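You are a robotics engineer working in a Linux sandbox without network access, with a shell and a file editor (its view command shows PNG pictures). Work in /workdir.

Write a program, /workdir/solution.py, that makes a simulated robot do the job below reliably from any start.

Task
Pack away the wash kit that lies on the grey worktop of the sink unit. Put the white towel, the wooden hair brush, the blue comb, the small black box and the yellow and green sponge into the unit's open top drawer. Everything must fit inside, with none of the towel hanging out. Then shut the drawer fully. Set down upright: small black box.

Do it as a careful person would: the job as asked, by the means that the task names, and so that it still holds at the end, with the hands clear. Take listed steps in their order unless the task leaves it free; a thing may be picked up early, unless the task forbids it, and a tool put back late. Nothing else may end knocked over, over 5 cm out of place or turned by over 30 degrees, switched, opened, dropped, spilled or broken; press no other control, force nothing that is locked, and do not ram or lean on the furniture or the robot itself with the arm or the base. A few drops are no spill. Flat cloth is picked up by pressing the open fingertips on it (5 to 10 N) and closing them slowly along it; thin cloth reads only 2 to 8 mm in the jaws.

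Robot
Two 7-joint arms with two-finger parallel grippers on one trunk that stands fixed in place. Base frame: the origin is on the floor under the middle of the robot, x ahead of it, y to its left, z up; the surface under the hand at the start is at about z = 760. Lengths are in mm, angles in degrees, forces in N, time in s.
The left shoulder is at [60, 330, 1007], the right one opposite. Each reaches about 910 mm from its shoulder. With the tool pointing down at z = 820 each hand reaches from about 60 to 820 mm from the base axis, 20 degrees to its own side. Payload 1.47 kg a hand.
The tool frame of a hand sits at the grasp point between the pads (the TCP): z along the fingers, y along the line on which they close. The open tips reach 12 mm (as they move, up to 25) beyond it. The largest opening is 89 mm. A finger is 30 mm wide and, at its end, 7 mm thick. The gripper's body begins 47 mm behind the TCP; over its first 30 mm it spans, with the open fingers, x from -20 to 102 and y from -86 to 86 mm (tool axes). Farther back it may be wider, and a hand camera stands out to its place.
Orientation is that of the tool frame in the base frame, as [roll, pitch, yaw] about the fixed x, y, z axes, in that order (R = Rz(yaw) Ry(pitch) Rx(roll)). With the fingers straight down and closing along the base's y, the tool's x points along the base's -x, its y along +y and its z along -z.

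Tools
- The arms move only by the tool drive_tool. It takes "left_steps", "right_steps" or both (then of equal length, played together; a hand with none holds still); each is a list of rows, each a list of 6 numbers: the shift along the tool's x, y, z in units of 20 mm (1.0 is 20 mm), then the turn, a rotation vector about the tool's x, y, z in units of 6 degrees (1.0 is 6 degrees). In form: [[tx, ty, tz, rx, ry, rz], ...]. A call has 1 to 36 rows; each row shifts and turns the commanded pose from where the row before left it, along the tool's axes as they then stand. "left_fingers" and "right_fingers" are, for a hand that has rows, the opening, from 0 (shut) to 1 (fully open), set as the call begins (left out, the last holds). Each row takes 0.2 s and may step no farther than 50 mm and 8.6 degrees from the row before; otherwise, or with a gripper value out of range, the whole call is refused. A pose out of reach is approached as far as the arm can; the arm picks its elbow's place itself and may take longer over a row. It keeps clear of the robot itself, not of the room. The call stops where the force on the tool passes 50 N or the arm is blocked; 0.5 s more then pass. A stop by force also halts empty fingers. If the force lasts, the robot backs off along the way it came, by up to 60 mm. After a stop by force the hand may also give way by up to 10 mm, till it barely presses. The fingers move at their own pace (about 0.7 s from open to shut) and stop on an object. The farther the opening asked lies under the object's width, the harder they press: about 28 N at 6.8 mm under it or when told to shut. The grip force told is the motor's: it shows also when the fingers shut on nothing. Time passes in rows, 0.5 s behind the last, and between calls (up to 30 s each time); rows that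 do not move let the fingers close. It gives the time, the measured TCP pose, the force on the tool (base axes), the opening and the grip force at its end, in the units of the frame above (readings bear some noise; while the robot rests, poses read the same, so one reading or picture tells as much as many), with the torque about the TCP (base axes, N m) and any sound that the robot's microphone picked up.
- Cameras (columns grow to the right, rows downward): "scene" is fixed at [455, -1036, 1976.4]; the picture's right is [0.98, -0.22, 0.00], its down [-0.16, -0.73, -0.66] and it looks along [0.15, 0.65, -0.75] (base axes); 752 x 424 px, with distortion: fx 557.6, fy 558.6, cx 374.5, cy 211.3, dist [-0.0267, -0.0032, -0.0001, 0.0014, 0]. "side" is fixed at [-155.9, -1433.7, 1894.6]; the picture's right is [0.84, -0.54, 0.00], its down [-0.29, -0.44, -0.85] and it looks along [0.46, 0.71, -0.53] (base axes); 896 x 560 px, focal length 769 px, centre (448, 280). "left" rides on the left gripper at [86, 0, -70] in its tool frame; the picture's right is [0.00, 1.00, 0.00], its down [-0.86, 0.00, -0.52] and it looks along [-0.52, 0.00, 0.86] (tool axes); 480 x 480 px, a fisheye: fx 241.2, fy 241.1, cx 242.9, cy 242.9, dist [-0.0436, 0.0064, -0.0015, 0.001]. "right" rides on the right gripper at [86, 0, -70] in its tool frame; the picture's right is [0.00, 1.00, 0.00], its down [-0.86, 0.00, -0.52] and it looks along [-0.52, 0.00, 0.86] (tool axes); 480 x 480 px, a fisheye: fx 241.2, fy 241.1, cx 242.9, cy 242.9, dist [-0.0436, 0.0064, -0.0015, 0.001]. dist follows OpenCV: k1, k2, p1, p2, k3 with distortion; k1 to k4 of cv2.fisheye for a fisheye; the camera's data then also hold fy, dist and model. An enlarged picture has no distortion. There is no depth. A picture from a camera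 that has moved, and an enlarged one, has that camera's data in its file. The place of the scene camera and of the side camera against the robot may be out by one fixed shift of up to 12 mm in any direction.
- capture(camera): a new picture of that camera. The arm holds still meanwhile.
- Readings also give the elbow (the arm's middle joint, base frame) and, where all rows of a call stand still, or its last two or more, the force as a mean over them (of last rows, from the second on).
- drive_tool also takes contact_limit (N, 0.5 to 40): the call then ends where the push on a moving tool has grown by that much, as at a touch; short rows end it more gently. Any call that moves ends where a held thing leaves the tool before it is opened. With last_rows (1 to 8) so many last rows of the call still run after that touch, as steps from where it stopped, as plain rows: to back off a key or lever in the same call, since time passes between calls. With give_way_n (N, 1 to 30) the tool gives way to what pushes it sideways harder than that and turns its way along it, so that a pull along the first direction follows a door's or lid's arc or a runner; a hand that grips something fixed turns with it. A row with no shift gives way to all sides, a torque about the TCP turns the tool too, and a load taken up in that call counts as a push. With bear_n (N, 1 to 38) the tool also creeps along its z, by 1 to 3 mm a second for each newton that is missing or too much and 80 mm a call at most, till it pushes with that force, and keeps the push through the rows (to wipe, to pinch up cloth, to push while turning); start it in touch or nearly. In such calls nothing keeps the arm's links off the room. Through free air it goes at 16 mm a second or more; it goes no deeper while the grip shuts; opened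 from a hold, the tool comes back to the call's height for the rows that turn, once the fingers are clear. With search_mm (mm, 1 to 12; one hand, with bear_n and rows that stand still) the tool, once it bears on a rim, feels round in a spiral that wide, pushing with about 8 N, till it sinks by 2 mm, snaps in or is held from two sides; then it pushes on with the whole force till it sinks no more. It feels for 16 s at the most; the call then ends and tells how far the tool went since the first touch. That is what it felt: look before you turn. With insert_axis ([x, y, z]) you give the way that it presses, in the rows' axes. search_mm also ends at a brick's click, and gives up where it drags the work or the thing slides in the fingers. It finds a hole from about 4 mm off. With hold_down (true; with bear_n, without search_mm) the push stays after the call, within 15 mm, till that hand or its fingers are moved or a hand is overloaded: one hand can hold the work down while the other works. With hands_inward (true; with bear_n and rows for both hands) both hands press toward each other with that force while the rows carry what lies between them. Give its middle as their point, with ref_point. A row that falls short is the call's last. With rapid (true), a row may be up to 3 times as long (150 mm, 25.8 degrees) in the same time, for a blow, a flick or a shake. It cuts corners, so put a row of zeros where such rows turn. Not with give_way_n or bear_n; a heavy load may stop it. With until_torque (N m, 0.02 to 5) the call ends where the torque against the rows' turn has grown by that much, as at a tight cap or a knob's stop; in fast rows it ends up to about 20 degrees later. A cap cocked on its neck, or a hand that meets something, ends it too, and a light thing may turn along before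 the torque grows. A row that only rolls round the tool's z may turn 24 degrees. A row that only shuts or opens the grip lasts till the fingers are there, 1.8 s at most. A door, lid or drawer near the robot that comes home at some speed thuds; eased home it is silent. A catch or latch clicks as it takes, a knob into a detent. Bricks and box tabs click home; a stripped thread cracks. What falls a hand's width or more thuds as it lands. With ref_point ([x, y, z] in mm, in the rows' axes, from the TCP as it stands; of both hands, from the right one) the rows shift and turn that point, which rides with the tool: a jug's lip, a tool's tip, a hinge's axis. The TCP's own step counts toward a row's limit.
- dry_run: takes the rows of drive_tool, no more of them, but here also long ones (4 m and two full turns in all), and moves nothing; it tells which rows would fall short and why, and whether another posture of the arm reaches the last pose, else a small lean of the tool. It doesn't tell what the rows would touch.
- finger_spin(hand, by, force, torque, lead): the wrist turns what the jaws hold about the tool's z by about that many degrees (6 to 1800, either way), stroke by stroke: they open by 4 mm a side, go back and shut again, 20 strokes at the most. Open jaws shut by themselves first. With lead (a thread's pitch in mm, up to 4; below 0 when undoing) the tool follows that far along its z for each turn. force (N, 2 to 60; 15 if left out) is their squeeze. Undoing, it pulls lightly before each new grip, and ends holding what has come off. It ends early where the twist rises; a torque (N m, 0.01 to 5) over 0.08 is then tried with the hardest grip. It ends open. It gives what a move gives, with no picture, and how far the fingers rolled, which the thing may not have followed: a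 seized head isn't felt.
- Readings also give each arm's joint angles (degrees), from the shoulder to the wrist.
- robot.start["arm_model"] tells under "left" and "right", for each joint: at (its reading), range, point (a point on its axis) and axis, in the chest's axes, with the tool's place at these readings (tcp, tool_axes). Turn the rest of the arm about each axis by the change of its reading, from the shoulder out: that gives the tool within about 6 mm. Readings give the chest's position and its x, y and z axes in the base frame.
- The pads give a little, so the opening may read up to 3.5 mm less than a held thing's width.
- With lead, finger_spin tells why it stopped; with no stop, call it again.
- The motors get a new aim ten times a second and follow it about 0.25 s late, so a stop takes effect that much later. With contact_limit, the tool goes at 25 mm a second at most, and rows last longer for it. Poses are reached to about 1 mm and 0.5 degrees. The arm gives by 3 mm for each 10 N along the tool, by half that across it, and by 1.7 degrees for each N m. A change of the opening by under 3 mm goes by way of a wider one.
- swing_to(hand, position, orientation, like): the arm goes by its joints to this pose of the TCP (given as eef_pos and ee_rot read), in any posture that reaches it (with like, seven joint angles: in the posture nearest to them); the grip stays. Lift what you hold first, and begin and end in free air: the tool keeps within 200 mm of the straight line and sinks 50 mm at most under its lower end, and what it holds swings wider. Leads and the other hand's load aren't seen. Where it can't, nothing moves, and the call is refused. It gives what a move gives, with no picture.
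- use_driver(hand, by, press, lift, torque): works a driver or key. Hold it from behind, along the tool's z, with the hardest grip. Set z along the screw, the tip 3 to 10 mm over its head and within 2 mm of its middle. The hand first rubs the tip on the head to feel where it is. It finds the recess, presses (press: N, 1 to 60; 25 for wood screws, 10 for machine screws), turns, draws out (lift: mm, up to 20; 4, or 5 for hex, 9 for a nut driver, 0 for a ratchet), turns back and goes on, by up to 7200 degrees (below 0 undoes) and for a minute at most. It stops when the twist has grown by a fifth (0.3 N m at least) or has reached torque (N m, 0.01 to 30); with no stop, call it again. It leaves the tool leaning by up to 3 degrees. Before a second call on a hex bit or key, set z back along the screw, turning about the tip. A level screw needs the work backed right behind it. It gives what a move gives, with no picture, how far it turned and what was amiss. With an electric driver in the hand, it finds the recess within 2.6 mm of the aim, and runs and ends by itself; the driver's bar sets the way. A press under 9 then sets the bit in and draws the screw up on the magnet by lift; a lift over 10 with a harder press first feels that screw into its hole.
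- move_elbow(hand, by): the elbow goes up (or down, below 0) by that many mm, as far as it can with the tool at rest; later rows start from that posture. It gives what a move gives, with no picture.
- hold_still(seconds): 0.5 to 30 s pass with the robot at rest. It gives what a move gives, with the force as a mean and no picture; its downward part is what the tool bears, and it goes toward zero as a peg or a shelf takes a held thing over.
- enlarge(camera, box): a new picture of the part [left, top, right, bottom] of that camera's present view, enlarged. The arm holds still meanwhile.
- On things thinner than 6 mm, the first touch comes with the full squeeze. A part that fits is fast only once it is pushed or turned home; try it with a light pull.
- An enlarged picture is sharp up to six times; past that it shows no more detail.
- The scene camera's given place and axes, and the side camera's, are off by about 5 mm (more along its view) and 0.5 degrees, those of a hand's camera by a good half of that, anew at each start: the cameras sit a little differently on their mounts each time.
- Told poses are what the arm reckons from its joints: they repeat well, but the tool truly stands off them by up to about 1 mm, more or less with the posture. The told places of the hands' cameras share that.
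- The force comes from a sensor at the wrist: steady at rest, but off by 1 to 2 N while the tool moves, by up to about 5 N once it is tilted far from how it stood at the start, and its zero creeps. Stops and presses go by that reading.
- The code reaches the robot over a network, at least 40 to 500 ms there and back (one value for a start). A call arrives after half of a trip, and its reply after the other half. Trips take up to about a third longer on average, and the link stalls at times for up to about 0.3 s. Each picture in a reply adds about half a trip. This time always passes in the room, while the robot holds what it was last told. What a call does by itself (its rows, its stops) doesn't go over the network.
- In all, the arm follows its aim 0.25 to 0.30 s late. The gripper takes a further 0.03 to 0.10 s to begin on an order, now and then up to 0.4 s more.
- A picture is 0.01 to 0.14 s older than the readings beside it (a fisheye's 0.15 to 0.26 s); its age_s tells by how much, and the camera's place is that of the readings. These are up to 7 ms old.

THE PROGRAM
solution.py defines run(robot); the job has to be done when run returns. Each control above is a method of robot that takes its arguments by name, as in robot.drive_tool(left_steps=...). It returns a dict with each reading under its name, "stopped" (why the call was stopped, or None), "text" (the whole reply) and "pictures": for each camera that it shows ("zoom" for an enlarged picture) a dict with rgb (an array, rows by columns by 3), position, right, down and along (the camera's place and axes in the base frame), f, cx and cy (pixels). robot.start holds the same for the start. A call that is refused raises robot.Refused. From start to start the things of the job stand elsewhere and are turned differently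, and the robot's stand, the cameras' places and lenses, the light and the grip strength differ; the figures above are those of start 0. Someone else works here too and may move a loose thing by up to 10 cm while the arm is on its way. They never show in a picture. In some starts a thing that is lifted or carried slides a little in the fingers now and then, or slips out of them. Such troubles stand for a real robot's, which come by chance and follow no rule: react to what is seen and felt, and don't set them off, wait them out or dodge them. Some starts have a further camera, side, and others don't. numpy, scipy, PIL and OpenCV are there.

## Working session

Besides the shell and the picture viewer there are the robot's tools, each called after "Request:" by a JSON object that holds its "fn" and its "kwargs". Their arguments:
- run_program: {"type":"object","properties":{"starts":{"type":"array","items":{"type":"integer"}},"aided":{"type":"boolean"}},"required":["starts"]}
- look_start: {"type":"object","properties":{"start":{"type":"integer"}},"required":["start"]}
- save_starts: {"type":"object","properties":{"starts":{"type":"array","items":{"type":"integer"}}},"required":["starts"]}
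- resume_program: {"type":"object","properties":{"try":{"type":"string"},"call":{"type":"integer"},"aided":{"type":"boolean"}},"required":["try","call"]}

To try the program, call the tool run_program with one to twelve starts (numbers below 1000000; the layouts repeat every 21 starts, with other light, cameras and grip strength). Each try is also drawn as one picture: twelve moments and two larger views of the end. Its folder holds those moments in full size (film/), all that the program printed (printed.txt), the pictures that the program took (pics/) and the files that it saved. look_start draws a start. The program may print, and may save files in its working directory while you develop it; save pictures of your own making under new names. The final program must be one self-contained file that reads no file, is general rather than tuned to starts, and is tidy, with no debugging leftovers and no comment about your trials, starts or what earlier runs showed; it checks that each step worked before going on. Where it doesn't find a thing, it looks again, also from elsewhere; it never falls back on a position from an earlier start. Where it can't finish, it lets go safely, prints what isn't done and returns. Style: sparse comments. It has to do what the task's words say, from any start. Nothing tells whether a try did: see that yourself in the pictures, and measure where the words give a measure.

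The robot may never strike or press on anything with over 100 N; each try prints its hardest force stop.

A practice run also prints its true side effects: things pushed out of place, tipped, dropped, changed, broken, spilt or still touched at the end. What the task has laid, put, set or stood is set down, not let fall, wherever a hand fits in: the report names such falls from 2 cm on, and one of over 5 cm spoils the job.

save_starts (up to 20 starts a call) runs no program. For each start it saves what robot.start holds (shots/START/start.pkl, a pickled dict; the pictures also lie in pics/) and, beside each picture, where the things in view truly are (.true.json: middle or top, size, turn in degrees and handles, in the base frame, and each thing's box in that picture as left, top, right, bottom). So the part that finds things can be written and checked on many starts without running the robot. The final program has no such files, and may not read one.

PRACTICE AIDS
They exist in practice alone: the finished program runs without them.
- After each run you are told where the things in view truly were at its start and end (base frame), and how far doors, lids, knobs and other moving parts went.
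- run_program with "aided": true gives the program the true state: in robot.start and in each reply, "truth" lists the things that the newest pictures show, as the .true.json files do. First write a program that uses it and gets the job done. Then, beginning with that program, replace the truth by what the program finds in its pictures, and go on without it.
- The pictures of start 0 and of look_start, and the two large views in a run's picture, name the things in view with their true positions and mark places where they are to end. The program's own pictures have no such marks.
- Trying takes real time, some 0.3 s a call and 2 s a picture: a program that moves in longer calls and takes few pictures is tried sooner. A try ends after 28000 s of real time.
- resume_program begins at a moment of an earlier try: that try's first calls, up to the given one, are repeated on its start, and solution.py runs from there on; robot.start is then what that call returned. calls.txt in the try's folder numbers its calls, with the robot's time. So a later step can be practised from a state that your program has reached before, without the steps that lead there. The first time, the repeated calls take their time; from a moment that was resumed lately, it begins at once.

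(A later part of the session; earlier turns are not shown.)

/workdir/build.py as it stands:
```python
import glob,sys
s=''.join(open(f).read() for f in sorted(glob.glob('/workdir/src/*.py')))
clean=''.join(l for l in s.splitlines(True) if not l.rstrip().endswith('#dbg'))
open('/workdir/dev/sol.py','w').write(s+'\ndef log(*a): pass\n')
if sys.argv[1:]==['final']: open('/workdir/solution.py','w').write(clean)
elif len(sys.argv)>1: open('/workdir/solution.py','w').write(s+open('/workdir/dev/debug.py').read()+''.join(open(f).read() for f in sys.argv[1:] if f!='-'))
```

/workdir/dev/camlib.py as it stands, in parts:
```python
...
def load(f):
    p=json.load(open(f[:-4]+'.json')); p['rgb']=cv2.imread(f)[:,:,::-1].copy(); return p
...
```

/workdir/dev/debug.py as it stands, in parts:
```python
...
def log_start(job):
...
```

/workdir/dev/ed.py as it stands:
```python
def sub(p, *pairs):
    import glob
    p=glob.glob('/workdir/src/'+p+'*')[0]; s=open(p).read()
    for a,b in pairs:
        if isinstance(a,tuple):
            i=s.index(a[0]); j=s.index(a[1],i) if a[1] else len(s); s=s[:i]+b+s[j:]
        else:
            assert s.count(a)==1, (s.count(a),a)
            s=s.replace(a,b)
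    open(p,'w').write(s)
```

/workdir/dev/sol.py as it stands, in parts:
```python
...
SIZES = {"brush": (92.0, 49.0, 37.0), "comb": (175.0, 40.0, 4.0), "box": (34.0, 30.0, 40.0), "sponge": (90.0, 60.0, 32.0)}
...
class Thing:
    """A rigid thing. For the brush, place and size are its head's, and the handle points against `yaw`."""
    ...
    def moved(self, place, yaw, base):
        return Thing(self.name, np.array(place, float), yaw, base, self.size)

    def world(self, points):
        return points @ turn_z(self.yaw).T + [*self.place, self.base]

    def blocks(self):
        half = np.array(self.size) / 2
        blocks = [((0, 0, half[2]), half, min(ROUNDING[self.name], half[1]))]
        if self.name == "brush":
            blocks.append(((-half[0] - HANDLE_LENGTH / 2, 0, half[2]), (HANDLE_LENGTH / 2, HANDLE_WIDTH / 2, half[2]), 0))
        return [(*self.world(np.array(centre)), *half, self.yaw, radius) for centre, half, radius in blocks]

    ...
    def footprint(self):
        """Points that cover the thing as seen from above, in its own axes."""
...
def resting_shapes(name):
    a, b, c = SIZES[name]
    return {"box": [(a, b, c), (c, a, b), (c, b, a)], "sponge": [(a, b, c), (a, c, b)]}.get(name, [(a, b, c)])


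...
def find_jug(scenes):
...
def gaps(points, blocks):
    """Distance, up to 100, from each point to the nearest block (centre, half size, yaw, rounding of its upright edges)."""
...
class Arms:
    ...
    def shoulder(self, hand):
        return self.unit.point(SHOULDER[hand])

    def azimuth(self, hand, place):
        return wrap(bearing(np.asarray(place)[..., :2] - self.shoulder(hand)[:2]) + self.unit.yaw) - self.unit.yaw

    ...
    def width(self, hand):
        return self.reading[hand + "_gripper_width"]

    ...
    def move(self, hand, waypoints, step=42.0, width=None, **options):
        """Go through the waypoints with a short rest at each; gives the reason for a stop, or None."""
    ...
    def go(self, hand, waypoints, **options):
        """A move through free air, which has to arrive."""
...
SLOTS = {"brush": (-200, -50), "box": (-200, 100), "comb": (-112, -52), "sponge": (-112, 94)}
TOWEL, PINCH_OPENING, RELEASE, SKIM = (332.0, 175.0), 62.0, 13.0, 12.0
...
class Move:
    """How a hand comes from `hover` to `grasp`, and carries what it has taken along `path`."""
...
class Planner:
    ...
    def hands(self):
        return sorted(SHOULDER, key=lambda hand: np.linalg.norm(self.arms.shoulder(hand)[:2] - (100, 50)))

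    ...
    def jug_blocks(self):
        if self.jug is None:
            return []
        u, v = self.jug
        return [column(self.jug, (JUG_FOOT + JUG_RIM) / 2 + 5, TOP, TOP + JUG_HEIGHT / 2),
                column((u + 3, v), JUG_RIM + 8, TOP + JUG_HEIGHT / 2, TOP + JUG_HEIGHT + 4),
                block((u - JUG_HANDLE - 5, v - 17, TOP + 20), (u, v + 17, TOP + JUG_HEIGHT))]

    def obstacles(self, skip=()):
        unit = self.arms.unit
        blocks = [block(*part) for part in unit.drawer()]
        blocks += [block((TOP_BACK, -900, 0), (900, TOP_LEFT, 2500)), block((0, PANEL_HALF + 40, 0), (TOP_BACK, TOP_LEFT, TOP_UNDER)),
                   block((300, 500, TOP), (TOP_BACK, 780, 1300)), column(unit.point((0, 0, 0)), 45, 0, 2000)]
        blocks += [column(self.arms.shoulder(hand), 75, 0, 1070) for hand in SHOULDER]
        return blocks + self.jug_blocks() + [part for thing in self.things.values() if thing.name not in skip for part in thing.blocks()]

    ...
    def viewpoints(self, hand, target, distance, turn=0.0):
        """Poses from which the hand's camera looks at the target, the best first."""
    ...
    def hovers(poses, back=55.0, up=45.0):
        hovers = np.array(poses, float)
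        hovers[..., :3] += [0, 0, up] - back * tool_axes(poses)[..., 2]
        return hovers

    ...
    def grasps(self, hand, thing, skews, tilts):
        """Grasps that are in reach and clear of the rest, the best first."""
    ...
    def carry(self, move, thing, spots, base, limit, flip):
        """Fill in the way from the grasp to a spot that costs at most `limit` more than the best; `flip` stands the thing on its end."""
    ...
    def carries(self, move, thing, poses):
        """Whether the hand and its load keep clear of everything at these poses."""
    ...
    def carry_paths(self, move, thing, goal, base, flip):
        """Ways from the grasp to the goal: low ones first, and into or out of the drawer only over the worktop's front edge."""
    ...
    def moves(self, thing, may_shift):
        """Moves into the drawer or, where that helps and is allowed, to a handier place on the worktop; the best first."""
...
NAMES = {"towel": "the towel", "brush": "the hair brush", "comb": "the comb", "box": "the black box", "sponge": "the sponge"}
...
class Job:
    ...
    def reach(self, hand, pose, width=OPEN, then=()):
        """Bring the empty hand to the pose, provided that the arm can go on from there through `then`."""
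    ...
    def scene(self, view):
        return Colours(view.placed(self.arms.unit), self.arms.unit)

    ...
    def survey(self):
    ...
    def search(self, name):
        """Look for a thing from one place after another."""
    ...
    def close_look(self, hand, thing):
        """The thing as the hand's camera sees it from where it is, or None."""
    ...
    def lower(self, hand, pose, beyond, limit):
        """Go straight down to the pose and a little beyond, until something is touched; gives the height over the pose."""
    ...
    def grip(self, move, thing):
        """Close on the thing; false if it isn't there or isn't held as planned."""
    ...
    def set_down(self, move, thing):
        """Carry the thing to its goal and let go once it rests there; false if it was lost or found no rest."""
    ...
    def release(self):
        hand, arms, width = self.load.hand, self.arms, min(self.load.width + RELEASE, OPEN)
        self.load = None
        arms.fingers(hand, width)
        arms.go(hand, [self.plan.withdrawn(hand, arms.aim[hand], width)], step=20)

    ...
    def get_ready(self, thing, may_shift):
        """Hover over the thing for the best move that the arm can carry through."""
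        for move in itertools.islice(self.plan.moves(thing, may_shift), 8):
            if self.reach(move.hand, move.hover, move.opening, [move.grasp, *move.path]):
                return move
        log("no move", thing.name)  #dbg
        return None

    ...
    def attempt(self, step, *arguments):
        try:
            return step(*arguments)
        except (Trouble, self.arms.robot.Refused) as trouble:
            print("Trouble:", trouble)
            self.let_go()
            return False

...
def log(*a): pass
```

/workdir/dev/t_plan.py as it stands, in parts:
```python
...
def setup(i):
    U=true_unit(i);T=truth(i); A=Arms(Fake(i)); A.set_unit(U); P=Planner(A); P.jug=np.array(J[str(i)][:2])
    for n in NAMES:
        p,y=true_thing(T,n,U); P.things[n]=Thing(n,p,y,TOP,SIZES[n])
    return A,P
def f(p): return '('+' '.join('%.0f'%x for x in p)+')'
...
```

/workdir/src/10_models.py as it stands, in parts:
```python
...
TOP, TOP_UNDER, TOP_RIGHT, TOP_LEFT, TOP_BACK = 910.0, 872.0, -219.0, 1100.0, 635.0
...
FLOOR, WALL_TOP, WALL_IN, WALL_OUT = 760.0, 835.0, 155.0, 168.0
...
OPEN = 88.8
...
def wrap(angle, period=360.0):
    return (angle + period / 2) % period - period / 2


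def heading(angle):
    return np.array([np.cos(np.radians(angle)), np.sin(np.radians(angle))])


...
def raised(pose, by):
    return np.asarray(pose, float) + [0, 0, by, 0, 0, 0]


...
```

```bash
cd /workdir/dev && cat > /tmp/e.py <<'E'
from ed import sub
sub('70',("        self.plan.jug = find_jug([self.scene(view) for view in views])\n",""))
E
PYTHONPATH=. python3 /tmp/e.py; cd .. && python3 build.py && cd dev && python3 - <<'E'
import json
J=json.load(open('jugs.json'))
for k,v in {0:(539,263),1:(547,261),3:(506,262),4:(508,261),5:(433,261),6:(432,261),8:(413,262),11:(443,262),12:(405,262),13:(471,291),17:(515,261),19:(416,260),9:(412,261),16:(444,261)}.items(): J[str(k)]=list(v)
json.dump(J,open('jugs.json','w'))
E
cat > t_cover.py <<'E'
from t_plan import *
rng=np.random.default_rng(int(sys.argv[1])); N=int(sys.argv[2]); tot={n:[0,0] for n in NAMES}
for i in map(int,sys.argv[3:]):
  for n in NAMES:
    for trial in range(N):
        A,P=setup(i); A.aim[P.hands[0]]=next(P.viewpoints(P.hands[0],(-130,0,780),390))
        for m in NAMES:
            if m==n: break
            P.things[m]=Thing(m,np.array(SLOTS[m],float),90.,FLOOR,SIZES[m])
        o=P.things[n]
        for _ in range(200):
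            t=o.moved(o.place+rng.uniform(30,100)*heading(rng.uniform(0,360)),o.yaw+rng.uniform(-15,15),TOP)
            pts=t.world(t.footprint())
            if gaps(np.vstack([pts+[0,0,2],pts+[0,0,t.size[2]]]),P.obstacles((n,))).min()>8 and pts[:,0].min()>10 and pts[:,1].max()<360 and pts[:,1].min()>-210: break
        P.things[n]=t; ok=False; t0=time.time(); steps=[]
        for k in range(4):
            m=next(P.moves(P.things[n],k<2),None)
            if not m: break
            P.things[n]=m.goal; steps.append(m)
            if m.goal.in_drawer: ok=True; break
        tot[n][0]+=ok; tot[n][1]+=1
        if not ok: print(i,n,f(t.place),'%.0f'%wrap(t.yaw),'steps',len(steps),'jug gap %.0f'%gaps(pts+[0,0,30],P.jug_blocks()).min(),'other gap %.0f'%gaps(pts+[0,0,2],[b for x in P.things.values() if x.name!=n for b in x.blocks()]).min(),'dist %.0f'%np.linalg.norm(t.place-A.shoulder(P.hands[0])[:2]),'%.1fs'%(time.time()-t0),flush=True)
print(tot)
E
(timeout 550 python3 t_cover.py 1 6 0 1 2 3 4 5 6 7 8 9 10 > /tmp/c1.txt & timeout 550 python3 t_cover.py 1 6 11 12 13 14 15 16 17 18 19 20 > /tmp/c2.txt; wait); cat /tmp/c1.txt /tmp/c2.txt
```

```text
0 box (362 265) -33 steps 0 jug gap 48 other gap 17 dist 903 0.1s
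1 brush (442 14) 28 steps 0 jug gap 100 other gap 100 dist 849 0.2s
3 comb (346 213) 13 steps 0 jug gap -7 other gap 60 dist 674 10.2s
4 brush (420 22) -132 steps 0 jug gap 71 other gap 100 dist 828 0.2s
4 brush (407 42) -124 steps 0 jug gap 45 other gap 100 dist 806 0.2s
4 brush (437 35) -109 steps 0 jug gap 39 other gap 100 dist 832 0.2s
{'brush': [62, 66], 'comb': [65, 66], 'box': [65, 66], 'sponge': [66, 66]}
12 box (389 83) -113 steps 0 jug gap 99 other gap 100 dist 905 0.1s
13 box (330 42) -40 steps 0 jug gap 100 other gap 100 dist 896 0.1s
13 box (324 -26) -45 steps 0 jug gap 100 other gap 100 dist 892 0.1s
19 box (286 297) 66 steps 0 jug gap 16 other gap 100 dist 887 0.1s
{'brush': [60, 60], 'comb': [60, 60], 'box': [56, 60], 'sponge': [60, 60]}
```

```bash
cd /workdir/dev && cat > /tmp/e.py <<'E'
from ed import sub
sub('60',('''    """How a hand comes from `hover` to `grasp`, and carries what it has taken along `path`."""''',
'''    """How a hand comes from `hover` to `grasp`, and carries the thing, `held` square in its jaws, along `path` to `goal`."""'''),
("""    depth: float = 0.0
    path""","""    depth: float = 0.0
    held: Thing = None
    path"""),
("""        poses = np.c_[thing.world(np.outer(shift, [1, 0, 0])), thing.yaw + turn + skew, tilt, 0 * tilt]
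""","""        places = thing.world(np.outer(shift, [1, 0, 0]))
        poses = np.c_[places, thing.yaw + turn + skew, tilt, 0 * tilt]
"""),
("""                    heapq.heappush(queue, (price, k, Move(hand, hovers[k], poses[k], opening, width[k], max(-height[k], 0))))
""","""                    held = thing.moved(places[k, :2] - shift[k] * heading(thing.yaw + skew[k]), thing.yaw + skew[k], thing.base)
                    heapq.heappush(queue, (price, k, Move(hand, hovers[k], poses[k], opening, width[k], max(-height[k], 0), held)))
"""),
("opening = min(width[k] + spare + abs(skew[k]) * 0.6, OPEN)","opening = min(width[k] + spare + abs(skew[k]) * 0.6 + skew[k] ** 2 / 150, OPEN)"),
("    def carry(self, move, thing, spots, base, limit, flip):","    def carry(self, move, spots, base, limit, flip):"),
("        hand, arms, size = move.hand, self.arms, SIZES[thing.name] if flip else thing.size\n",
 "        hand, thing, arms = move.hand, move.held, self.arms\n        size = SIZES[thing.name] if flip else thing.size\n"),
("self.carry_paths(move, thing, poses[k], base, flip)","self.carry_paths(move, poses[k], base, flip)"),
("self.carries(move, thing, along","self.carries(move, along"),
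("    def carries(self, move, thing, poses):","    def carries(self, move, poses):"),
("""        outline = np.vstack([thing.footprint()""","""        thing = move.held
        outline = np.vstack([thing.footprint()"""),
("    def carry_paths(self, move, thing, goal, base, flip):","    def carry_paths(self, move, goal, base, flip):"),
("        heights = [thing.base + SKIM","        thing = move.held\n        heights = [thing.base + SKIM"),
("self.carry(grasp, thing, places","self.carry(grasp, places"),
("leaning, skews = range(-35, 61, 5), (0, -10, 10, -20, 20)","leaning, skews = range(-35, 76, 5), (0, -10, 10, -20, 20) + (-35, 35, -50, 50) * (thing.name == \"brush\")"),
)
E
PYTHONPATH=. python3 /tmp/e.py; cd .. && python3 build.py && cd dev; (timeout 550 python3 t_cover.py 1 6 0 1 2 3 4 5 6 7 8 9 10 > /tmp/c1.txt & timeout 550 python3 t_cover.py 1 6 11 12 13 14 15 16 17 18 19 20 > /tmp/c2.txt; wait); cat /tmp/c1.txt /tmp/c2.txt
```

```text
0 box (362 265) -33 steps 0 jug gap 48 other gap 17 dist 903 0.1s
3 comb (346 213) 13 steps 0 jug gap -7 other gap 60 dist 674 10.9s
4 brush (420 22) -132 steps 0 jug gap 71 other gap 100 dist 828 0.5s
4 brush (407 42) -124 steps 0 jug gap 45 other gap 100 dist 806 0.7s
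4 brush (437 35) -109 steps 0 jug gap 39 other gap 100 dist 832 0.7s
{'brush': [63, 66], 'comb': [65, 66], 'box': [65, 66], 'sponge': [66, 66]}
12 box (389 83) -113 steps 0 jug gap 99 other gap 100 dist 905 0.1s
19 box (286 297) 66 steps 0 jug gap 16 other gap 100 dist 887 0.1s
{'brush': [60, 60], 'comb': [60, 60], 'box': [58, 60], 'sponge': [60, 60]}
```

```bash
cd /workdir/dev && cat > t_lying.py <<'E'
from t_plan import *
rng=np.random.default_rng(int(sys.argv[1])); N=int(sys.argv[2]); tot=[0,0]
for i in map(int,sys.argv[3:]):
    for trial in range(N):
        A,P=setup(i); A.aim[P.hands[0]]=next(P.viewpoints(P.hands[0],(-130,0,780),390))
        for m in ('brush','comb'): P.things[m]=Thing(m,np.array(SLOTS[m],float),90.,FLOOR,SIZES[m])
        P.things['brush'].place[1]=-5; 
        inside=trial%2; o=P.things['box']
        for _ in range(200):
            pl=np.array([rng.uniform(-260,-60),rng.uniform(-130,130)]) if inside else o.place+rng.uniform(0,1)*((60,20)-o.place)+rng.normal(0,15,2)
            t=Thing('box',pl,rng.uniform(0,180),FLOOR if inside else TOP,resting_shapes('box')[1+trial//2%2])
            pts=t.world(t.footprint())
            if gaps(pts+[0,0,2],P.obstacles(('box',))).min()>3: break
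        P.things['box']=t; ok=False; t0=time.time(); steps=[]; shifts=0
        for k in range(7):
            m=next(P.moves(P.things['box'],shifts<2),None)
            if not m: break
            P.things['box']=m.goal; steps.append(m); shifts+=not m.goal.in_drawer
            if m.goal.stowed: ok=True; break
        tot[0]+=ok; tot[1]+=1
        print(i,'ok ' if ok else 'BAD',f(t.place),'%.0f'%wrap(t.yaw),'gap %.0f'%gaps(pts+[0,0,2],P.obstacles(('box',))).min(),[f(m.grasp[3:5])+'>'+f(m.path[-1][[0,1,3,4]]) for m in steps],'%.1fs'%(time.time()-t0),flush=True)
print(tot)
E
(timeout 550 python3 t_lying.py 1 12 0 3 > /tmp/c1.txt & timeout 550 python3 t_lying.py 2 12 2 13 > /tmp/c2.txt; wait); cat /tmp/c1.txt /tmp/c2.txt
```

```text
0 ok  (187 173) 171 gap 61 ['(-9 15)>(76 20 0 15)', '(-0 0)>(77 17 -60 0)', '(-60 50)>(75 5 -90 -40)', '(0 -5)>(-190 101 90 -5)'] 0.6s
0 ok  (-163 125) 173 gap 11 ['(83 5)>(74 20 -0 5)', '(-90 50)>(75 5 -90 -40)', '(0 -5)>(-190 101 90 -5)'] 0.3s
0 ok  (122 97) 29 gap 85 ['(29 50)>(75 6 -90 -40)', '(0 -5)>(-190 101 90 -5)'] 0.2s
0 ok  (-135 72) 110 gap 17 ['(110 50)>(75 34 90 -40)', '(0 -5)>(-190 101 90 -5)'] 0.2s
0 ok  (89 37) 83 gap 100 ['(83 50)>(75 35 90 -40)', '(0 -5)>(-190 101 90 -5)'] 0.2s
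0 ok  (-248 37) 153 gap 5 ['(-17 -5)>(80 20 -0 -5)', '(-0 0)>(77 17 -60 0)', '(-60 50)>(75 5 -90 -40)', '(0 -5)>(-190 101 90 -5)'] 0.7s
0 ok  (155 129) 92 gap 77 ['(2 10)>(73 20 0 10)', '(-90 50)>(75 6 -90 -40)', '(0 -5)>(-190 101 90 -5)'] 0.2s
0 ok  (-158 66) 27 gap 15 ['(27 0)>(79 20 0 0)', '(0 0)>(77 17 -60 0)', '(-60 50)>(75 6 -90 -40)', '(0 -5)>(-190 101 90 -5)'] 0.4s
0 ok  (116 79) 34 gap 92 ['(34 50)>(75 5 -90 -40)', '(0 -5)>(-190 101 90 -5)'] 0.1s
0 ok  (-89 94) 158 gap 38 ['(68 0)>(75 20 0 0)', '(-90 50)>(75 5 -90 -40)', '(0 -5)>(-190 101 90 -5)'] 0.2s
0 ok  (180 181) 116 gap 52 ['(-64 50)>(75 6 -90 -40)', '(0 -5)>(-190 101 90 -5)'] 0.2s
0 ok  (-116 87) 51 gap 27 ['(51 0)>(79 20 0 0)', '(0 0)>(77 17 -60 0)', '(-60 50)>(75 6 -90 -40)', '(0 -5)>(-190 101 90 -5)'] 0.4s
3 ok  (61 228) 173 gap 40 ['(-7 -35)>(58 20 -0 55)', '(-90 -5)>(-190 99 -90 -5)'] 0.2s
3 ok  (-125 109) 149 gap 21 ['(-121 -5)>(76 19 -60 -5)', '(30 50)>(90 45 0 -40)', '(-90 -5)>(-190 99 -90 -5)'] 0.3s
3 ok  (53 60) 138 gap 100 ['(-42 0)>(77 17 -60 0)', '(-60 0)>(79 20 0 0)', '(-0 50)>(89 45 -0 -40)', '(-90 -5)>(-190 99 -90 -5)'] 0.5s
3 ok  (-218 86) 11 gap 32 ['(31 10)>(76 18 -60 10)', '(-60 0)>(79 20 0 0)', '(0 50)>(89 45 0 -40)', '(-90 -5)>(-190 99 -90 -5)'] 1.9s
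3 ok  (50 64) 57 gap 100 ['(-123 50)>(75 30 -90 -40)', '(-90 -5)>(-190 99 -90 -5)'] 0.2s
3 ok  (-61 -67) 46 gap 5 ['(-144 0)>(77 17 -60 0)', '(-60 0)>(79 20 0 0)', '(0 50)>(90 45 0 -40)', '(-90 -5)>(-190 99 -90 -5)'] 0.9s
3 ok  (59 250) 126 gap 40 ['(-54 -35)>(75 35 -90 55)', '(-90 -5)>(-190 99 -90 -5)'] 0.2s
3 ok  (-92 59) 66 gap 5 ['(66 50)>(89 45 -0 -40)', '(-90 -5)>(-190 99 -90 -5)'] 0.2s
3 ok  (96 143) 37 gap 77 ['(37 50)>(90 45 0 -40)', '(-90 -5)>(-190 99 -90 -5)'] 0.2s
3 BAD (-145 123) 139 gap 6 [] 1.6s
3 ok  (57 60) 165 gap 100 ['(-15 50)>(89 45 -0 -40)', '(-90 -5)>(-190 99 -90 -5)'] 0.2s
3 BAD (-162 -75) 24 gap 5 [] 2.6s
[22, 24]
2 ok  (168 229) 17 gap 40 ['(17 50)>(88 28 30 -40)', '(-60 0)>(-190 100 -90 0)'] 0.1s
2 ok  (-140 59) 34 gap 10 ['(-56 0)>(75 20 -60 0)', '(-150 50)>(62 12 -150 -40)', '(-60 0)>(-190 100 -90 0)'] 0.3s
2 ok  (213 286) 101 gap 40 ['(-79 50)>(63 13 -150 -40)', '(-60 0)>(-190 100 -90 0)'] 0.1s
2 ok  (-239 -78) 159 gap 7 ['(-21 -5)>(74 22 -60 -5)', '(-60 0)>(73 17 -120 0)', '(-120 50)>(63 13 -150 -40)', '(-60 0)>(-190 100 -90 0)'] 0.6s
2 ok  (121 116) 73 gap 78 ['(-107 50)>(62 12 -150 -40)', '(-60 0)>(-190 100 -90 0)'] 0.1s
2 ok  (-172 102) 110 gap 28 ['(-70 -35)>(75 37 -90 55)', '(-90 0)>(-190 100 -90 0)'] 0.3s
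2 ok  (71 61) 61 gap 100 ['(-119 50)>(63 13 -150 -40)', '(-60 0)>(-190 100 -90 0)'] 0.2s
2 ok  (-252 53) 82 gap 8 ['(-8 -10)>(76 18 -60 -10)', '(-150 50)>(63 13 -150 -40)', '(-60 0)>(-190 100 -90 0)'] 0.4s
2 ok  (94 51) 175 gap 100 ['(-5 50)>(88 28 30 -40)', '(-60 0)>(-190 100 -90 0)'] 0.1s
2 ok  (-142 69) 73 gap 10 ['(-107 0)>(73 23 -60 0)', '(-60 0)>(73 17 -120 0)', '(-120 50)>(62 12 -150 -40)', '(-60 0)>(-190 100 -90 0)'] 0.5s
2 ok  (196 251) 109 gap 40 ['(-71 50)>(63 13 -150 -40)', '(-60 0)>(-190 100 -90 0)'] 0.1s
2 BAD (-237 -125) 150 gap 5 [] 3.3s
13 ok  (205 -22) 112 gap 100 ['(-68 55)>(75 6 -90 -35)', '(-0 5)>(-190 101 -90 5)'] 0.1s
13 ok  (-159 114) 135 gap 15 ['(-45 -35)>(60 28 -30 55)', '(-30 5)>(-190 101 -90 5)'] 0.2s
13 ok  (146 16) 174 gap 100 ['(-6 15)>(76 20 -0 15)', '(-0 0)>(73 23 -60 0)', '(-60 50)>(75 6 -90 -40)', '(-0 5)>(-190 101 -90 5)'] 0.4s
13 BAD (-252 -53) 167 gap 4 [] 2.9s
13 ok  (99 7) 2 gap 100 ['(2 5)>(72 24 -60 5)', '(-60 50)>(75 5 -90 -40)', '(-0 5)>(-190 101 -90 5)'] 0.3s
13 ok  (-64 -14) 57 gap 3 ['(-133 -5)>(80 20 -0 -5)', '(-0 0)>(73 23 -60 0)', '(-60 50)>(75 5 -90 -40)', '(-0 5)>(-190 101 -90 5)'] 1.0s
13 ok  (240 2) 94 gap 100 ['(4 30)>(70 23 -30 30)', '(60 50)>(75 34 90 -40)', '(-0 5)>(-190 101 -90 5)'] 0.2s
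13 ok  (-203 107) 173 gap 31 ['(63 0)>(75 20 -0 0)', '(-90 50)>(75 6 -90 -40)', '(-0 5)>(-190 101 -90 5)'] 0.9s
13 ok  (272 19) 139 gap 100 ['(-41 50)>(68 32 -60 50)', '(-60 50)>(75 5 -90 -40)', '(-0 5)>(-190 101 -90 5)'] 0.4s
13 BAD (-247 -82) 82 gap 11 [] 2.6s
13 ok  (127 -12) 143 gap 100 ['(-37 50)>(75 -19 -90 -40)', '(0 5)>(-190 101 -90 5)'] 0.2s
13 BAD (-249 124) 111 gap 7 [] 3.7s
[20, 24]
```

```bash
cd /workdir/dev && cat > x_topple.py <<'E'


def run(robot):
    job = Job(robot)
    log_start(job)
    job.survey()
    arms, plan, hand = job.arms, job.plan, job.hand
    for case in range(2):
        box = plan.things["box"]
        yaw = arms.azimuth(hand, box.place) + wrap(box.yaw - arms.azimuth(hand, box.place), 90)
        way = -heading(yaw) if not box.in_drawer else np.array([1.0, 0])
        pose = np.r_[box.place - way * 45, box.base + 33 + 25, yaw, 0, 0]
        if job.reach(hand, raised(pose, 130), 0):
            arms.go(hand, [pose], step=10)
            arms.move(hand, [pose + np.r_[way * 55, 0, 0, 0, 0]], step=8)
            arms.go(hand, [raised(arms.aim[hand], 130)], width=OPEN)
        log("toppled")
        del plan.things["box"]
        print("pack", job.attempt(job.pack, "box"))
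E
cd .. && python3 build.py dev/x_topple.py
```

```text
(no output)
```

Request:
{"fn": "run_program", "kwargs": {"starts": [44,55], "aided": true}}

```text
start 44: the program ran to its end; ended at 112 s after 63 calls; force stops 0; side effects: none; picture: runs/020_start44/film.png
truly, at the start (base frame, mm): white neck towel middle [898.0, 196.0, 913.0], its own corners [[708.0, 151.0, 920.0], [826.0, 22.0, 913.0], [1072.0, 246.0, 920.0], [954.0, 374.0, 913.0]], 100% lying open; top wash unit drawer inside top [581.0, 43.0, 760.0], turned -45.0 degrees; wooden hair brush middle [784.0, 312.0, 928.0], turned -126.0 degrees; comb middle [588.0, 200.0, 912.0], turned 97.0 degrees; sponge middle [703.0, 416.0, 926.0]; small black box middle [539.0, 441.0, 930.0], turned 162.0 degrees; top wash unit drawer middle [535.0, -2.0, 780.0], slid to 350.0 (shut 0.0, open 475.0)
truly, at the end (base frame, mm): white neck towel middle [898.0, 196.0, 913.0], its own corners [[708.0, 151.0, 920.0], [826.0, 22.0, 913.0], [1072.0, 246.0, 920.0], [954.0, 374.0, 913.0]], 100% lying open; top wash unit drawer inside top [581.0, 43.0, 760.0], turned -45.0 degrees; wooden hair brush middle [784.0, 312.0, 928.0], turned -126.0 degrees; comb middle [588.0, 200.0, 912.0], turned 97.0 degrees; sponge middle [703.0, 416.0, 926.0]; small black box middle [427.0, 30.0, 779.0], turned 136.0 degrees; top wash unit drawer middle [535.0, -2.0, 780.0], slid to 350.0 (shut 0.0, open 475.0)
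truly, parts that move: top wash unit drawer slides from 0 (shut) to 475 (open) mm: 350 at the start, 350 to 350 on the way, 350 at the end; tap spout turns from 0 (shut) to 60 (open) degrees: 0 at the start, 0 to 0 on the way, 0 at the end; tap lever turns from 0 (shut) to 40 (open) degrees: -0 at the start, -0 to -0 on the way, -0 at the end; second wash unit drawer slides from 0 (shut) to 475 (open) mm: 0 at the start, 0 to 0 on the way, 0 at the end
pack True
pack True

start 55: the program ran to its end; ended at 106 s after 56 calls; force stops 0; side effects: none; picture: runs/020_start55/film.png
truly, at the start (base frame, mm): white neck towel middle [924.0, -496.0, 913.0], its own corners [[757.0, -394.0, 920.0], [749.0, -569.0, 913.0], [1082.0, -584.0, 920.0], [1089.0, -410.0, 913.0]], 100% lying open; top wash unit drawer inside top [591.0, -380.0, 760.0], turned -90.0 degrees; wooden hair brush middle [688.0, -346.0, 928.0], turned 88.0 degrees; comb middle [819.0, -198.0, 912.0], turned -9.0 degrees; sponge middle [730.0, -71.0, 926.0]; small black box middle [872.0, -366.0, 930.0], turned -140.0 degrees; top wash unit drawer middle [527.0, -380.0, 780.0], slid to 350.0 (shut 0.0, open 475.0)
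truly, at the end (base frame, mm): white neck towel middle [924.0, -496.0, 913.0], its own corners [[757.0, -394.0, 920.0], [749.0, -569.0, 913.0], [1082.0, -584.0, 920.0], [1089.0, -410.0, 913.0]], 100% lying open; top wash unit drawer inside top [591.0, -380.0, 760.0], turned -90.0 degrees; wooden hair brush middle [688.0, -346.0, 928.0], turned 88.0 degrees; comb middle [819.0, -198.0, 912.0], turned -9.0 degrees; sponge middle [730.0, -71.0, 926.0]; small black box middle [480.0, -280.0, 779.0], turned -90.0 degrees; top wash unit drawer middle [527.0, -380.0, 780.0], slid to 350.0 (shut 0.0, open 475.0)
truly, parts that move: top wash unit drawer slides from 0 (shut) to 475 (open) mm: 350 at the start, 350 to 350 on the way, 350 at the end; second wash unit drawer slides from 0 (shut) to 475 (open) mm: 0 at the start, 0 to 0 on the way, 0 at the end
pack True
pack True
```

```bash
cd /workdir/dev; ./L 20.44 200; echo; ./L 20.55 200; grep -h "reach" ../runs/020_start*/log.txt | cut -c1-120
```

```text
  0.0 unit (604 69 45 351) 351 78
  0.0 park right 1
 14.1 elbow (78 -41 -39 108 -25 105 -140) (33 -28 -15 110 -6.9 97 -161)
 26.8 unit (605 70 45 351) 633 78 (4.8 -1.6 51 0.8 1.7 -1.9)
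 26.8 jug (546 261)
 26.8 seen#4 comb(79 107 53) e2.9 d(-0 2 1) | box(232 38 54) e3.3 d(17 -271 27)
 26.8 seen#4 brush(255 39 192) e3.1 d(2 1 3) | box(215 312 27) e1.5 d(0 2 0) | sponge(314 178 100) e1.9 d(1 2 -1)
 26.8 seen#4 brush(255 41 188) e2.4 d(2 3 -1)
 26.8 towel patch 57 96
 40.8 toppled
 43.3 seen#5 brush(255 40 191) e2.8 d(2 2 2) | comb(78 107 52) e3.5 d(-1 3 0) | sponge(313 178 -79) e1.5 d(-1 2 0)
 47.3 seen#6 comb(80 107 52) e3.1 d(0 2 0)
 51.9 seen#7 brush(253 39 193) e2.1 d(1 1 4) | comb(77 106 52) e3.3 d(-3 1 0) | box(268 308 30) e1.2 d(-1 1 -0) | sponge(313 178 100) e1.4 d(-1 2 -0)
 56.4 seen#8 comb(78 104 53) e3.8 d(-1 -1 1) | box(269 307 29) e1.1 d(-1 1 -1) | sponge(313 177 101) e2.7 d(-0 2 0)
 56.4 seen#9 box(268 308 30) e0.5 d(-1 1 -0)
 56.4 move box (268 308 941 -60 0.0 0.0) 60 12 (-191 100 791 -90 0.0 0.0) 5
 69.3 grip box (-0.4 -0.1 -0.6 -0.1 0.2 0.0) 34 27 (0.2 -0.1 -0.4)
 77.1 carried (-192 100 909 -90 0.1 -0.1) 34 27 (0.1 0.0 -0.2) None
 77.1 held box (2.0 0.8 -0.8) tilt 0
 85.3 lower -1.2 (0.5 -0.5 0.1) 34 stopped in row 8 (left hand): the force on the tool changed by as much
 88.7 seen#12 box(-192 98 180) e1.0 d(-1 1 -0)
 88.7 seen#13 box(-192 98 1.9) e1.0 d(-0 1 2)
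100.0 toppled
103.2 seen#14 brush(255 40 191) e2.8 d(2 2 2) | comb(79 107 233) e3.6 d(-1 3 0) | sponge(313 178 101) e1.5 d(-1 2 0)
107.2 seen#15 comb(80 107 52) e2.9 d(-0 2 0) | box(-154 100 181) e1.3 d(0 2 0)
111.0 seen#16 box(-155 99 1.2) e1.1 d(-0 1 0)
111.0 seen#17 box(-154 99 3.6) e1.2 d(0 1 3)

  0.0 unit (625 -383 -0.3 351) 341 79
  0.0 park left 1
 13.7 elbow (-67 -35 32 106 18 104 145) (-40 -28 17 107 8.0 100 157)
 28.4 unit (628 -379 0.0 352) 578 81 (35 -1.7 16 0.3 -1.2 3.0)
 28.4 jug (474 293)
 28.4 seen#4 brush(64 78 84) e1.9 d(2 -1 -4) | comb(191 183 172) e2.4 d(-0 2 1) | box(244 14 136) e2.5 d(-0 1 6)
 28.4 seen#4 comb(192 183 171) e2.7 d(0 2 0) | sponge(104 309 35) e3.4 d(1 1 3)
 28.4 seen#4 box(244 14 130) e1.5 d(0 1 0)
 28.4 towel patch 57 98
 34.0 elbow (9.6 37 -33 53 26 54 -10) (4.6 36 -23 53 18 53 -7.2)
 34.0 not feasible right (279 43 1098 40 0.0 0.0) False
 34.0 toppled
 36.4 seen#5 brush(62 76 93) e3.1 d(-0 -3 5) | comb(191 183 172) e2.3 d(-0 1 1) | box(245 14 128) e1.8 d(1 1 -2) | sponge(103 311 30) e4.5 d(0 3 -1)
 40.8 seen#6 comb(191 182 -8.7) e2.1 d(-0 0 0) | box(245 14 131) e1.3 d(0 0 1)
 40.8 seen#7 box(245 13 130) e1.2 d(1 -0 1)
 45.4 move box (238 7.5 944 40 45 0.0) 60 65 (-192 91 794 90 45 0.0) 5
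 55.1 grip box (-0.0 0.5 0.0 -0.1 -0.2 0.2) 34 27 (-1.0 0.1 -0.6)
 63.1 carried (-192 92 912 90 45 0.2) 34 28 (-1.5 -0.1 -0.2) None
 63.1 held box (-0.2 0.2 -0.0) tilt 0
 71.4 lower -0.5 (-1.6 -0.5 0.5) 34 stopped in row 8 (right hand): the force on the tool changed by as muc
 74.8 seen#10 box(-191 99 180) e1.9 d(0 -0 -0)
 74.8 seen#11 box(-191 99 0.2) e0.6 d(1 -0 0)
 89.1 toppled
 90.4 elbow (-56 -27 57 134 25 64 -14) (-37 -19 41 134 14 60 -4.7)
 93.7 seen#12 brush(62 77 93) e3.3 d(0 -2 5) | comb(191 183 171) e2.3 d(0 2 0)
 97.9 seen#13 brush(64 78 84) e1.7 d(3 -1 -4) | comb(194 189 177) e3.7 d(2 7 6) | box(-148 100 0.8) e1.8 d(-0 0 1)
103.8 seen#14 box(-148 101 0.6) e0.7 d(-0 1 1)
103.8 seen#15 box(-147 100 181) e0.3 d(0 1 1)
 14.1 reach left (-143 37 1066 -84 31 0.0) 1 (33 -28 -15 110 -6.9 97 -161)
 19.3 reach left (184 211 1186 -16 31 0.0) 1 (22 -11 16 124 5.5 35 -3.7)
 23.3 reach left (262 23 1175 -78 41 0.0) 1 (-5.9 -10 8.9 103 -16 61 36)
 26.8 reach left (236 272 1098 -63 0.0 0.0) 1 (-9.0 25 12 67 19 55 -39)
 40.8 reach left (156 149 1166 -50 31 0.0) 1 (-14 1.1 -0.2 94 0.2 85 -32)
 43.3 reach left (-144 37 1006 -84 31 0.0) 1 (-6.3 -8.5 10 106 2.4 52 -1.6)
 47.3 reach left (281 253 1086 -60 31 0.0) 1 (12 -8.1 26 131 7.8 25 -5.7)
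 51.9 reach left (268 308 1041 -60 0.0 0.0) 1 (-4.9 -0.7 -12 109 22 47 -43)
 56.4 reach left (268 308 1041 -60 0.0 0.0) 1 (-4.8 12 -12 91 2.6 78 -33)
 88.7 reach left (-237 98 948 -88 0.0 0.0) 1 (28 5.6 16 124 -1.9 50 0.2)
100.0 reach left (156 149 1166 -50 31 0.0) 1 (26 1.6 17 118 -0.8 60 0.0)
103.2 reach left (-144 37 1006 -84 31 0.0) 1 (6.4 -8.3 -1.7 106 -0.2 52 0.1)
107.2 reach left (-154 100 891 -89 0.0 0.0) 1 (23 -7.5 15 131 4.2 25 -3.1)
 13.7 reach right (-177 4.4 1066 -6.7 31 0.0) 1 (-40 -28 17 107 8.0 100 157)
 19.8 reach right (151 150 1175 36 41 0.0) 1 (4.6 -42 -9.7 148 -12 43 8.6)
 24.7 reach right (196 -49 1175 -7.4 41 0.0) 1 (14 28 -19 62 37 60 -46)
 34.0 reach right (279 43 1098 40 0.0 0.0) None (4.6 36 -23 53 18 53 -7.2)
 34.0 reach right (143 116 1166 5.4 31 0.0) 1 (4.6 36 -23 53 18 53 -7.2)
 36.4 reach right (211 -13 1032 38 40 0.0) 1 (17 29 -19 58 12 63 -4.8)
 40.8 reach right (208 -18 1028 40 45 0.0) 1 (-12 49 -0.3 47 35 60 -62)
 74.8 reach right (-236 99 948 0.2 0.0 0.0) 1 (-27 -1.8 10 138 47 68 -134)
 90.4 reach right (143 116 1166 5.4 31 0.0) 1 (-37 -19 41 134 14 60 -4.7)
 93.7 reach right (-177 4.4 1006 -6.6 31 0.0) 1 (-18 32 40 58 -26 65 11)
 97.9 reach right (-148 100 891 91 0.0 0.0) 1 (-32 -41 25 155 31 35 -23)
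```

```bash
cd /workdir/dev && cat > x_topple.py <<'E'


def run(robot):
    job = Job(robot)
    log_start(job)
    job.survey()
    arms, plan, hand = job.arms, job.plan, job.hand
    for name in ("brush", "comb"):
        job.attempt(job.pack, name)
    box = plan.things["box"]
    job.get_ready(box, True)
    box = job.close_look(hand, box)
    move = next(plan.grasps(hand, box, (0,), (50,)))
    job.reach(hand, move.hover, move.opening)
    job.grip(move, box)
    end = np.r_[90, 40, TOP + 70, arms.azimuth(hand, (90, 40)) + 70, -40, 0]
    arms.go(hand, [raised(move.grasp, 60), np.r_[150, 100, TOP + 110, move.grasp[3], 20, 0], end], step=20)
    job.lower(hand, np.r_[end[:2], TOP + 25, end[3:]], 8, 4)
    job.load = move
    job.release()
    log("toppled")
    del plan.things["box"]
    box = job.search("box")
    for move in plan.grasps(hand, box, (0,), (0, 5, -5, 10)):
        spots = np.array([[u, v, yaw, 0.0] for u in (-190, -170) for v in (100, 90) for yaw in (30, 120, 210, 300)])
        move = plan.carry(move, spots, FLOOR, np.inf, 0)
        if move and job.reach(hand, move.hover, move.opening, [move.grasp, *move.path]):
            break
    job.grip(move, box)
    job.set_down(move, box)
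    job.close_look(hand, move.goal)
    log("lying in drawer")
    print("pack", job.attempt(job.pack, "box"))
E
cd .. && python3 build.py dev/x_topple.py
```

```text
(no output)
```

Request:
{"fn": "run_program", "kwargs": {"starts": [60,61], "aided": true}}

```text
start 60: the program ran to its end; ended at 328 s after 215 calls; force stops 0; side effects: papers box tipped; picture: runs/021_start60/film.png
truly, at the start (base frame, mm): white neck towel middle [898.0, 196.0, 913.0], its own corners [[708.0, 151.0, 920.0], [826.0, 22.0, 913.0], [1072.0, 246.0, 920.0], [954.0, 374.0, 913.0]], 100% lying open; top wash unit drawer inside top [581.0, 43.0, 760.0], turned -45.0 degrees; wooden hair brush middle [655.0, 219.0, 928.0], turned -103.0 degrees; comb middle [738.0, 420.0, 912.0], turned 39.0 degrees; sponge middle [484.0, 302.0, 926.0]; small black box middle [560.0, 341.0, 930.0], turned -13.0 degrees; top wash unit drawer middle [535.0, -2.0, 780.0], slid to 350.0 (shut 0.0, open 475.0)
truly, at the end (base frame, mm): white neck towel middle [898.0, 196.0, 913.0], its own corners [[708.0, 151.0, 920.0], [826.0, 22.0, 913.0], [1072.0, 246.0, 920.0], [954.0, 374.0, 913.0]], 100% lying open; top wash unit drawer inside top [581.0, 43.0, 760.0], turned -45.0 degrees; wooden hair brush middle [501.0, -112.0, 778.0], turned 135.0 degrees; comb middle [563.0, -48.0, 761.0], turned -45.0 degrees; sponge middle [484.0, 302.0, 926.0]; small black box middle [416.0, 19.0, 774.0], turned 40.0 degrees; top wash unit drawer middle [535.0, -2.0, 780.0], slid to 350.0 (shut 0.0, open 475.0)
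truly, parts that move: top wash unit drawer slides from 0 (shut) to 475 (open) mm: 350 at the start, 350 to 350 on the way, 350 at the end; second wash unit drawer slides from 0 (shut) to 475 (open) mm: 0 at the start, 0 to 0 on the way, 0 at the end
pack False

start 61: the program crashed; ended at 194 s after 101 calls; force stops 0; side effects: papers box tipped; papers box is still touched; picture: runs/021_start61/film.png
truly, at the start (base frame, mm): white neck towel middle [924.0, -496.0, 913.0], its own corners [[757.0, -394.0, 920.0], [749.0, -569.0, 913.0], [1082.0, -584.0, 920.0], [1089.0, -410.0, 913.0]], 100% lying open; top wash unit drawer inside top [591.0, -380.0, 760.0], turned -90.0 degrees; wooden hair brush middle [775.0, -330.0, 928.0], turned -180.0 degrees; comb middle [713.0, -240.0, 912.0], turned -180.0 degrees; sponge middle [702.0, -113.0, 926.0]; small black box middle [827.0, -94.0, 930.0], turned -10.0 degrees; top wash unit drawer middle [527.0, -380.0, 780.0], slid to 350.0 (shut 0.0, open 475.0)
truly, at the end (base frame, mm): white neck towel middle [924.0, -496.0, 913.0], its own corners [[757.0, -394.0, 920.0], [749.0, -569.0, 913.0], [1082.0, -584.0, 920.0], [1089.0, -410.0, 913.0]], 100% lying open; top wash unit drawer inside top [591.0, -380.0, 760.0], turned -90.0 degrees; wooden hair brush middle [438.0, -428.0, 778.0], turned 91.0 degrees; comb middle [513.0, -433.0, 761.0], turned -91.0 degrees; sponge middle [702.0, -113.0, 926.0]; small black box middle [759.0, -295.0, 993.0], turned 9.0 degrees; top wash unit drawer middle [527.0, -380.0, 780.0], slid to 349.9 (shut 0.0, open 475.0); measuring jug middle [1028.0, -120.0, 982.0], turned 180.0 degrees; second wash unit drawer middle [877.0, -380.0, 636.0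], slid to 0.0 (shut 0.0, open 475.0)
truly, parts that move: top wash unit drawer slides from 0 (shut) to 475 (open) mm: 350 at the start, 349.9 to 350 on the way, 349.9 at the end; second wash unit drawer slides from 0 (shut) to 475 (open) mm: 0 at the start, 0 to 0 on the way, 0 at the end
Traceback (most recent call last):
  File "solution.py", line 1774, in run
    arms.go(hand, [raised(move.grasp, 60), np.r_[150, 100, TOP + 110, move.grasp[3], 20, 0], end], step=20)
    ~~~~~~~^^^^^^^^^^^^^^^^^^^^^^^^^^^^^^^^^^^^^^^^^^^^^^^^^^^^^^^^^^^^^^^^^^^^^^^^^^^^^^^^^^^^^^^^^^^^^^^^
  File "solution.py", line 875, in go
    raise Trouble(stopped or "the arm fell short")
<run_path>.Trouble: the arm fell short
```

```bash
cd /workdir/dev; ./L 21.60 200 | tail -62; tail -5 ../runs/021_start60/printed.txt
```

```text
 95.8 lower 0.4 (0.4 -0.4 0.4) 40 stopped in row 8 (left hand): the force on the tool changed by as much
 99.0 seen#12 comb(27 39 0.5) e1.8 d(-1 -0 -1) | box(159 225 33) e1.1 d(-0 -1 1) | sponge(78 249 93) e1.6 d(-0 -3 -0)
102.8 seen#13 comb(28 39 0.2) e1.6 d(-0 -0 -1) | sponge(79 251 90) e3.4 d(1 -1 -3)
102.8 move comb (-24 39 920 0.2 0.0 0.0) 66 26 (-113 0.3 784 -90 0.0 0.0) 4
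114.2 grip comb (0.4 0.7 -0.6 -0.2 0.1 0.0) 40 26 (-0.1 -0.3 -0.1)
119.7 carried (-113 0.9 901 -90 -0.1 0.2) 40 27 (-0.3 -0.0 -0.2) None
119.7 held comb (0.2 -0.1 -0.4) tilt 0
127.5 lower -0.2 (-0.6 -0.5 0.6) 40 stopped in row 9 (left hand): the force on the tool changed by as much
130.6 seen#16 brush(-200 -13 95) e3.0 d(2 -5 5) | comb(-112 -50 91) e2.6 d(1 1 1)
136.3 seen#17 brush(-205 -12 95) e3.6 d(-3 -4 5) | box(159 225 32) e0.9 d(-1 -1 -0) | sponge(79 251 92) e2.0 d(0 -1 -1)
136.3 seen#18 box(159 225 32) e0.4 d(-1 -1 0) | sponge(80 251 91) e2.9 d(1 -2 -2)
150.8 grip box (0.6 1.5 -1.4 0.1 0.0 -0.2) 34 27 (0.3 0.7 -0.5)
160.8 lower 3.8 (-0.7 -0.1 0.8) 34 stopped in row 7 (left hand): the force on the tool changed by as much
164.0 toppled
168.2 seen#20 box(78 39 9.1)! e3.0 d(-0 -1 10) | sponge(77 251 94) e3.1 d(-2 -1 1)
181.9 grip box (-0.5 0.0 -0.4 -0.3 -0.0 0.1) 34 27 (-0.2 -0.5 -0.4)
187.1 carried (-169 98 905 -60 -0.0 -0.2) 34 27 (-0.4 -0.6 -0.3) None
187.1 held box (0.9 0.1 -0.6) tilt 90
194.7 lower -0.8 (-0.6 -0.7 0.3) 34 stopped in row 8 (left hand): the force on the tool changed by as much
197.8 seen#23 brush(-196 -7.4 95) e3.6 d(6 0 5) | comb(-113 -52 90) e3.0 d(0 -1 0) | box(-168 96 120) e1.4 d(1 -4 35)
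197.8 seen#24 box(-171 99 119)! e1.3 d(-2 -1 34)
197.8 lying in drawer
202.1 seen#25 box(-170 98 120)! e1.6 d(-0 -2 35)
202.1 seen#26 box(-170 98 120)! e0.9 d(-1 -2 35)
205.7 move box (-165 88 792 -60 -35 -0.0) 60 52 (75 37 941 -90 55 -0.0) 5
212.7 not confirmed
215.3 seen#28 box(-170 98 120)! e1.7 d(-0 -2 35)
215.3 seen#29 box(-171 99 120)! e0.9 d(-1 -1 35)
219.1 move box (-165 89 792 -60 -35 -0.0) 60 52 (75 37 941 -90 55 -0.0) 5
226.1 not confirmed
228.7 seen#31 comb(-115 -47 90) e3.2 d(-2 4 0) | box(-170 98 120)! e1.6 d(-0 -2 35)
228.7 seen#32 box(-171 99 120)! e0.9 d(-1 -1 35)
228.7 move box (-165 89 792 -60 -35 -0.0) 60 52 (75 37 941 -90 55 -0.0) 5
238.2 not confirmed
240.8 seen#34 box(-169 97 120)! e1.7 d(0 -2 35)
240.8 seen#35 box(-170 98 120)! e0.9 d(-1 -2 35)
240.8 move box (-165 88 792 -60 -35 -0.0) 60 52 (75 37 941 -90 55 -0.0) 5
251.3 not confirmed
254.0 seen#37 box(-170 97 120)! e1.7 d(-0 -2 35)
254.0 seen#38 box(-170 98 120)! e0.9 d(-1 -2 35)
254.0 move box (-165 88 792 -60 -35 -0.0) 60 52 (75 37 941 -90 55 -0.0) 5
263.3 not confirmed
265.9 seen#40 box(-170 98 120)! e1.6 d(-0 -2 35)
265.9 seen#41 box(-171 98 120)! e0.9 d(-1 -1 35)
265.9 move box (-165 89 792 -60 -35 -0.0) 60 52 (75 37 941 -90 55 -0.0) 5
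275.7 not confirmed
278.3 seen#43 box(-170 98 120)! e1.6 d(-0 -2 35)
278.3 seen#44 box(-170 99 120)! e0.9 d(-1 -1 35)
278.3 move box (-165 89 792 -60 -35 -0.0) 60 52 (75 37 941 -90 55 -0.0) 5
288.4 not confirmed
291.0 seen#46 box(-170 98 121)! e1.7 d(-0 -2 36)
291.0 seen#47 box(-170 99 120)! e0.9 d(-1 -1 35)
291.0 move box (-165 89 792 -60 -35 -0.0) 60 52 (75 37 941 -90 55 -0.0) 5
300.6 not confirmed
303.2 seen#49 box(-170 98 120)! e1.7 d(-0 -2 35)
303.2 seen#50 box(-171 99 120)! e0.9 d(-1 -1 35)
303.2 move box (-165 89 792 -60 -35 -0.0) 60 52 (75 37 941 -90 55 -0.0) 5
313.2 not confirmed
315.8 seen#52 box(-170 98 120)! e1.7 d(-0 -2 35)
315.8 seen#53 box(-171 98 120)! e0.9 d(-1 -1 35)
315.8 move box (-165 89 792 -60 -35 -0.0) 60 52 (75 37 941 -90 55 -0.0) 5
325.5 not confirmed
pack False
```

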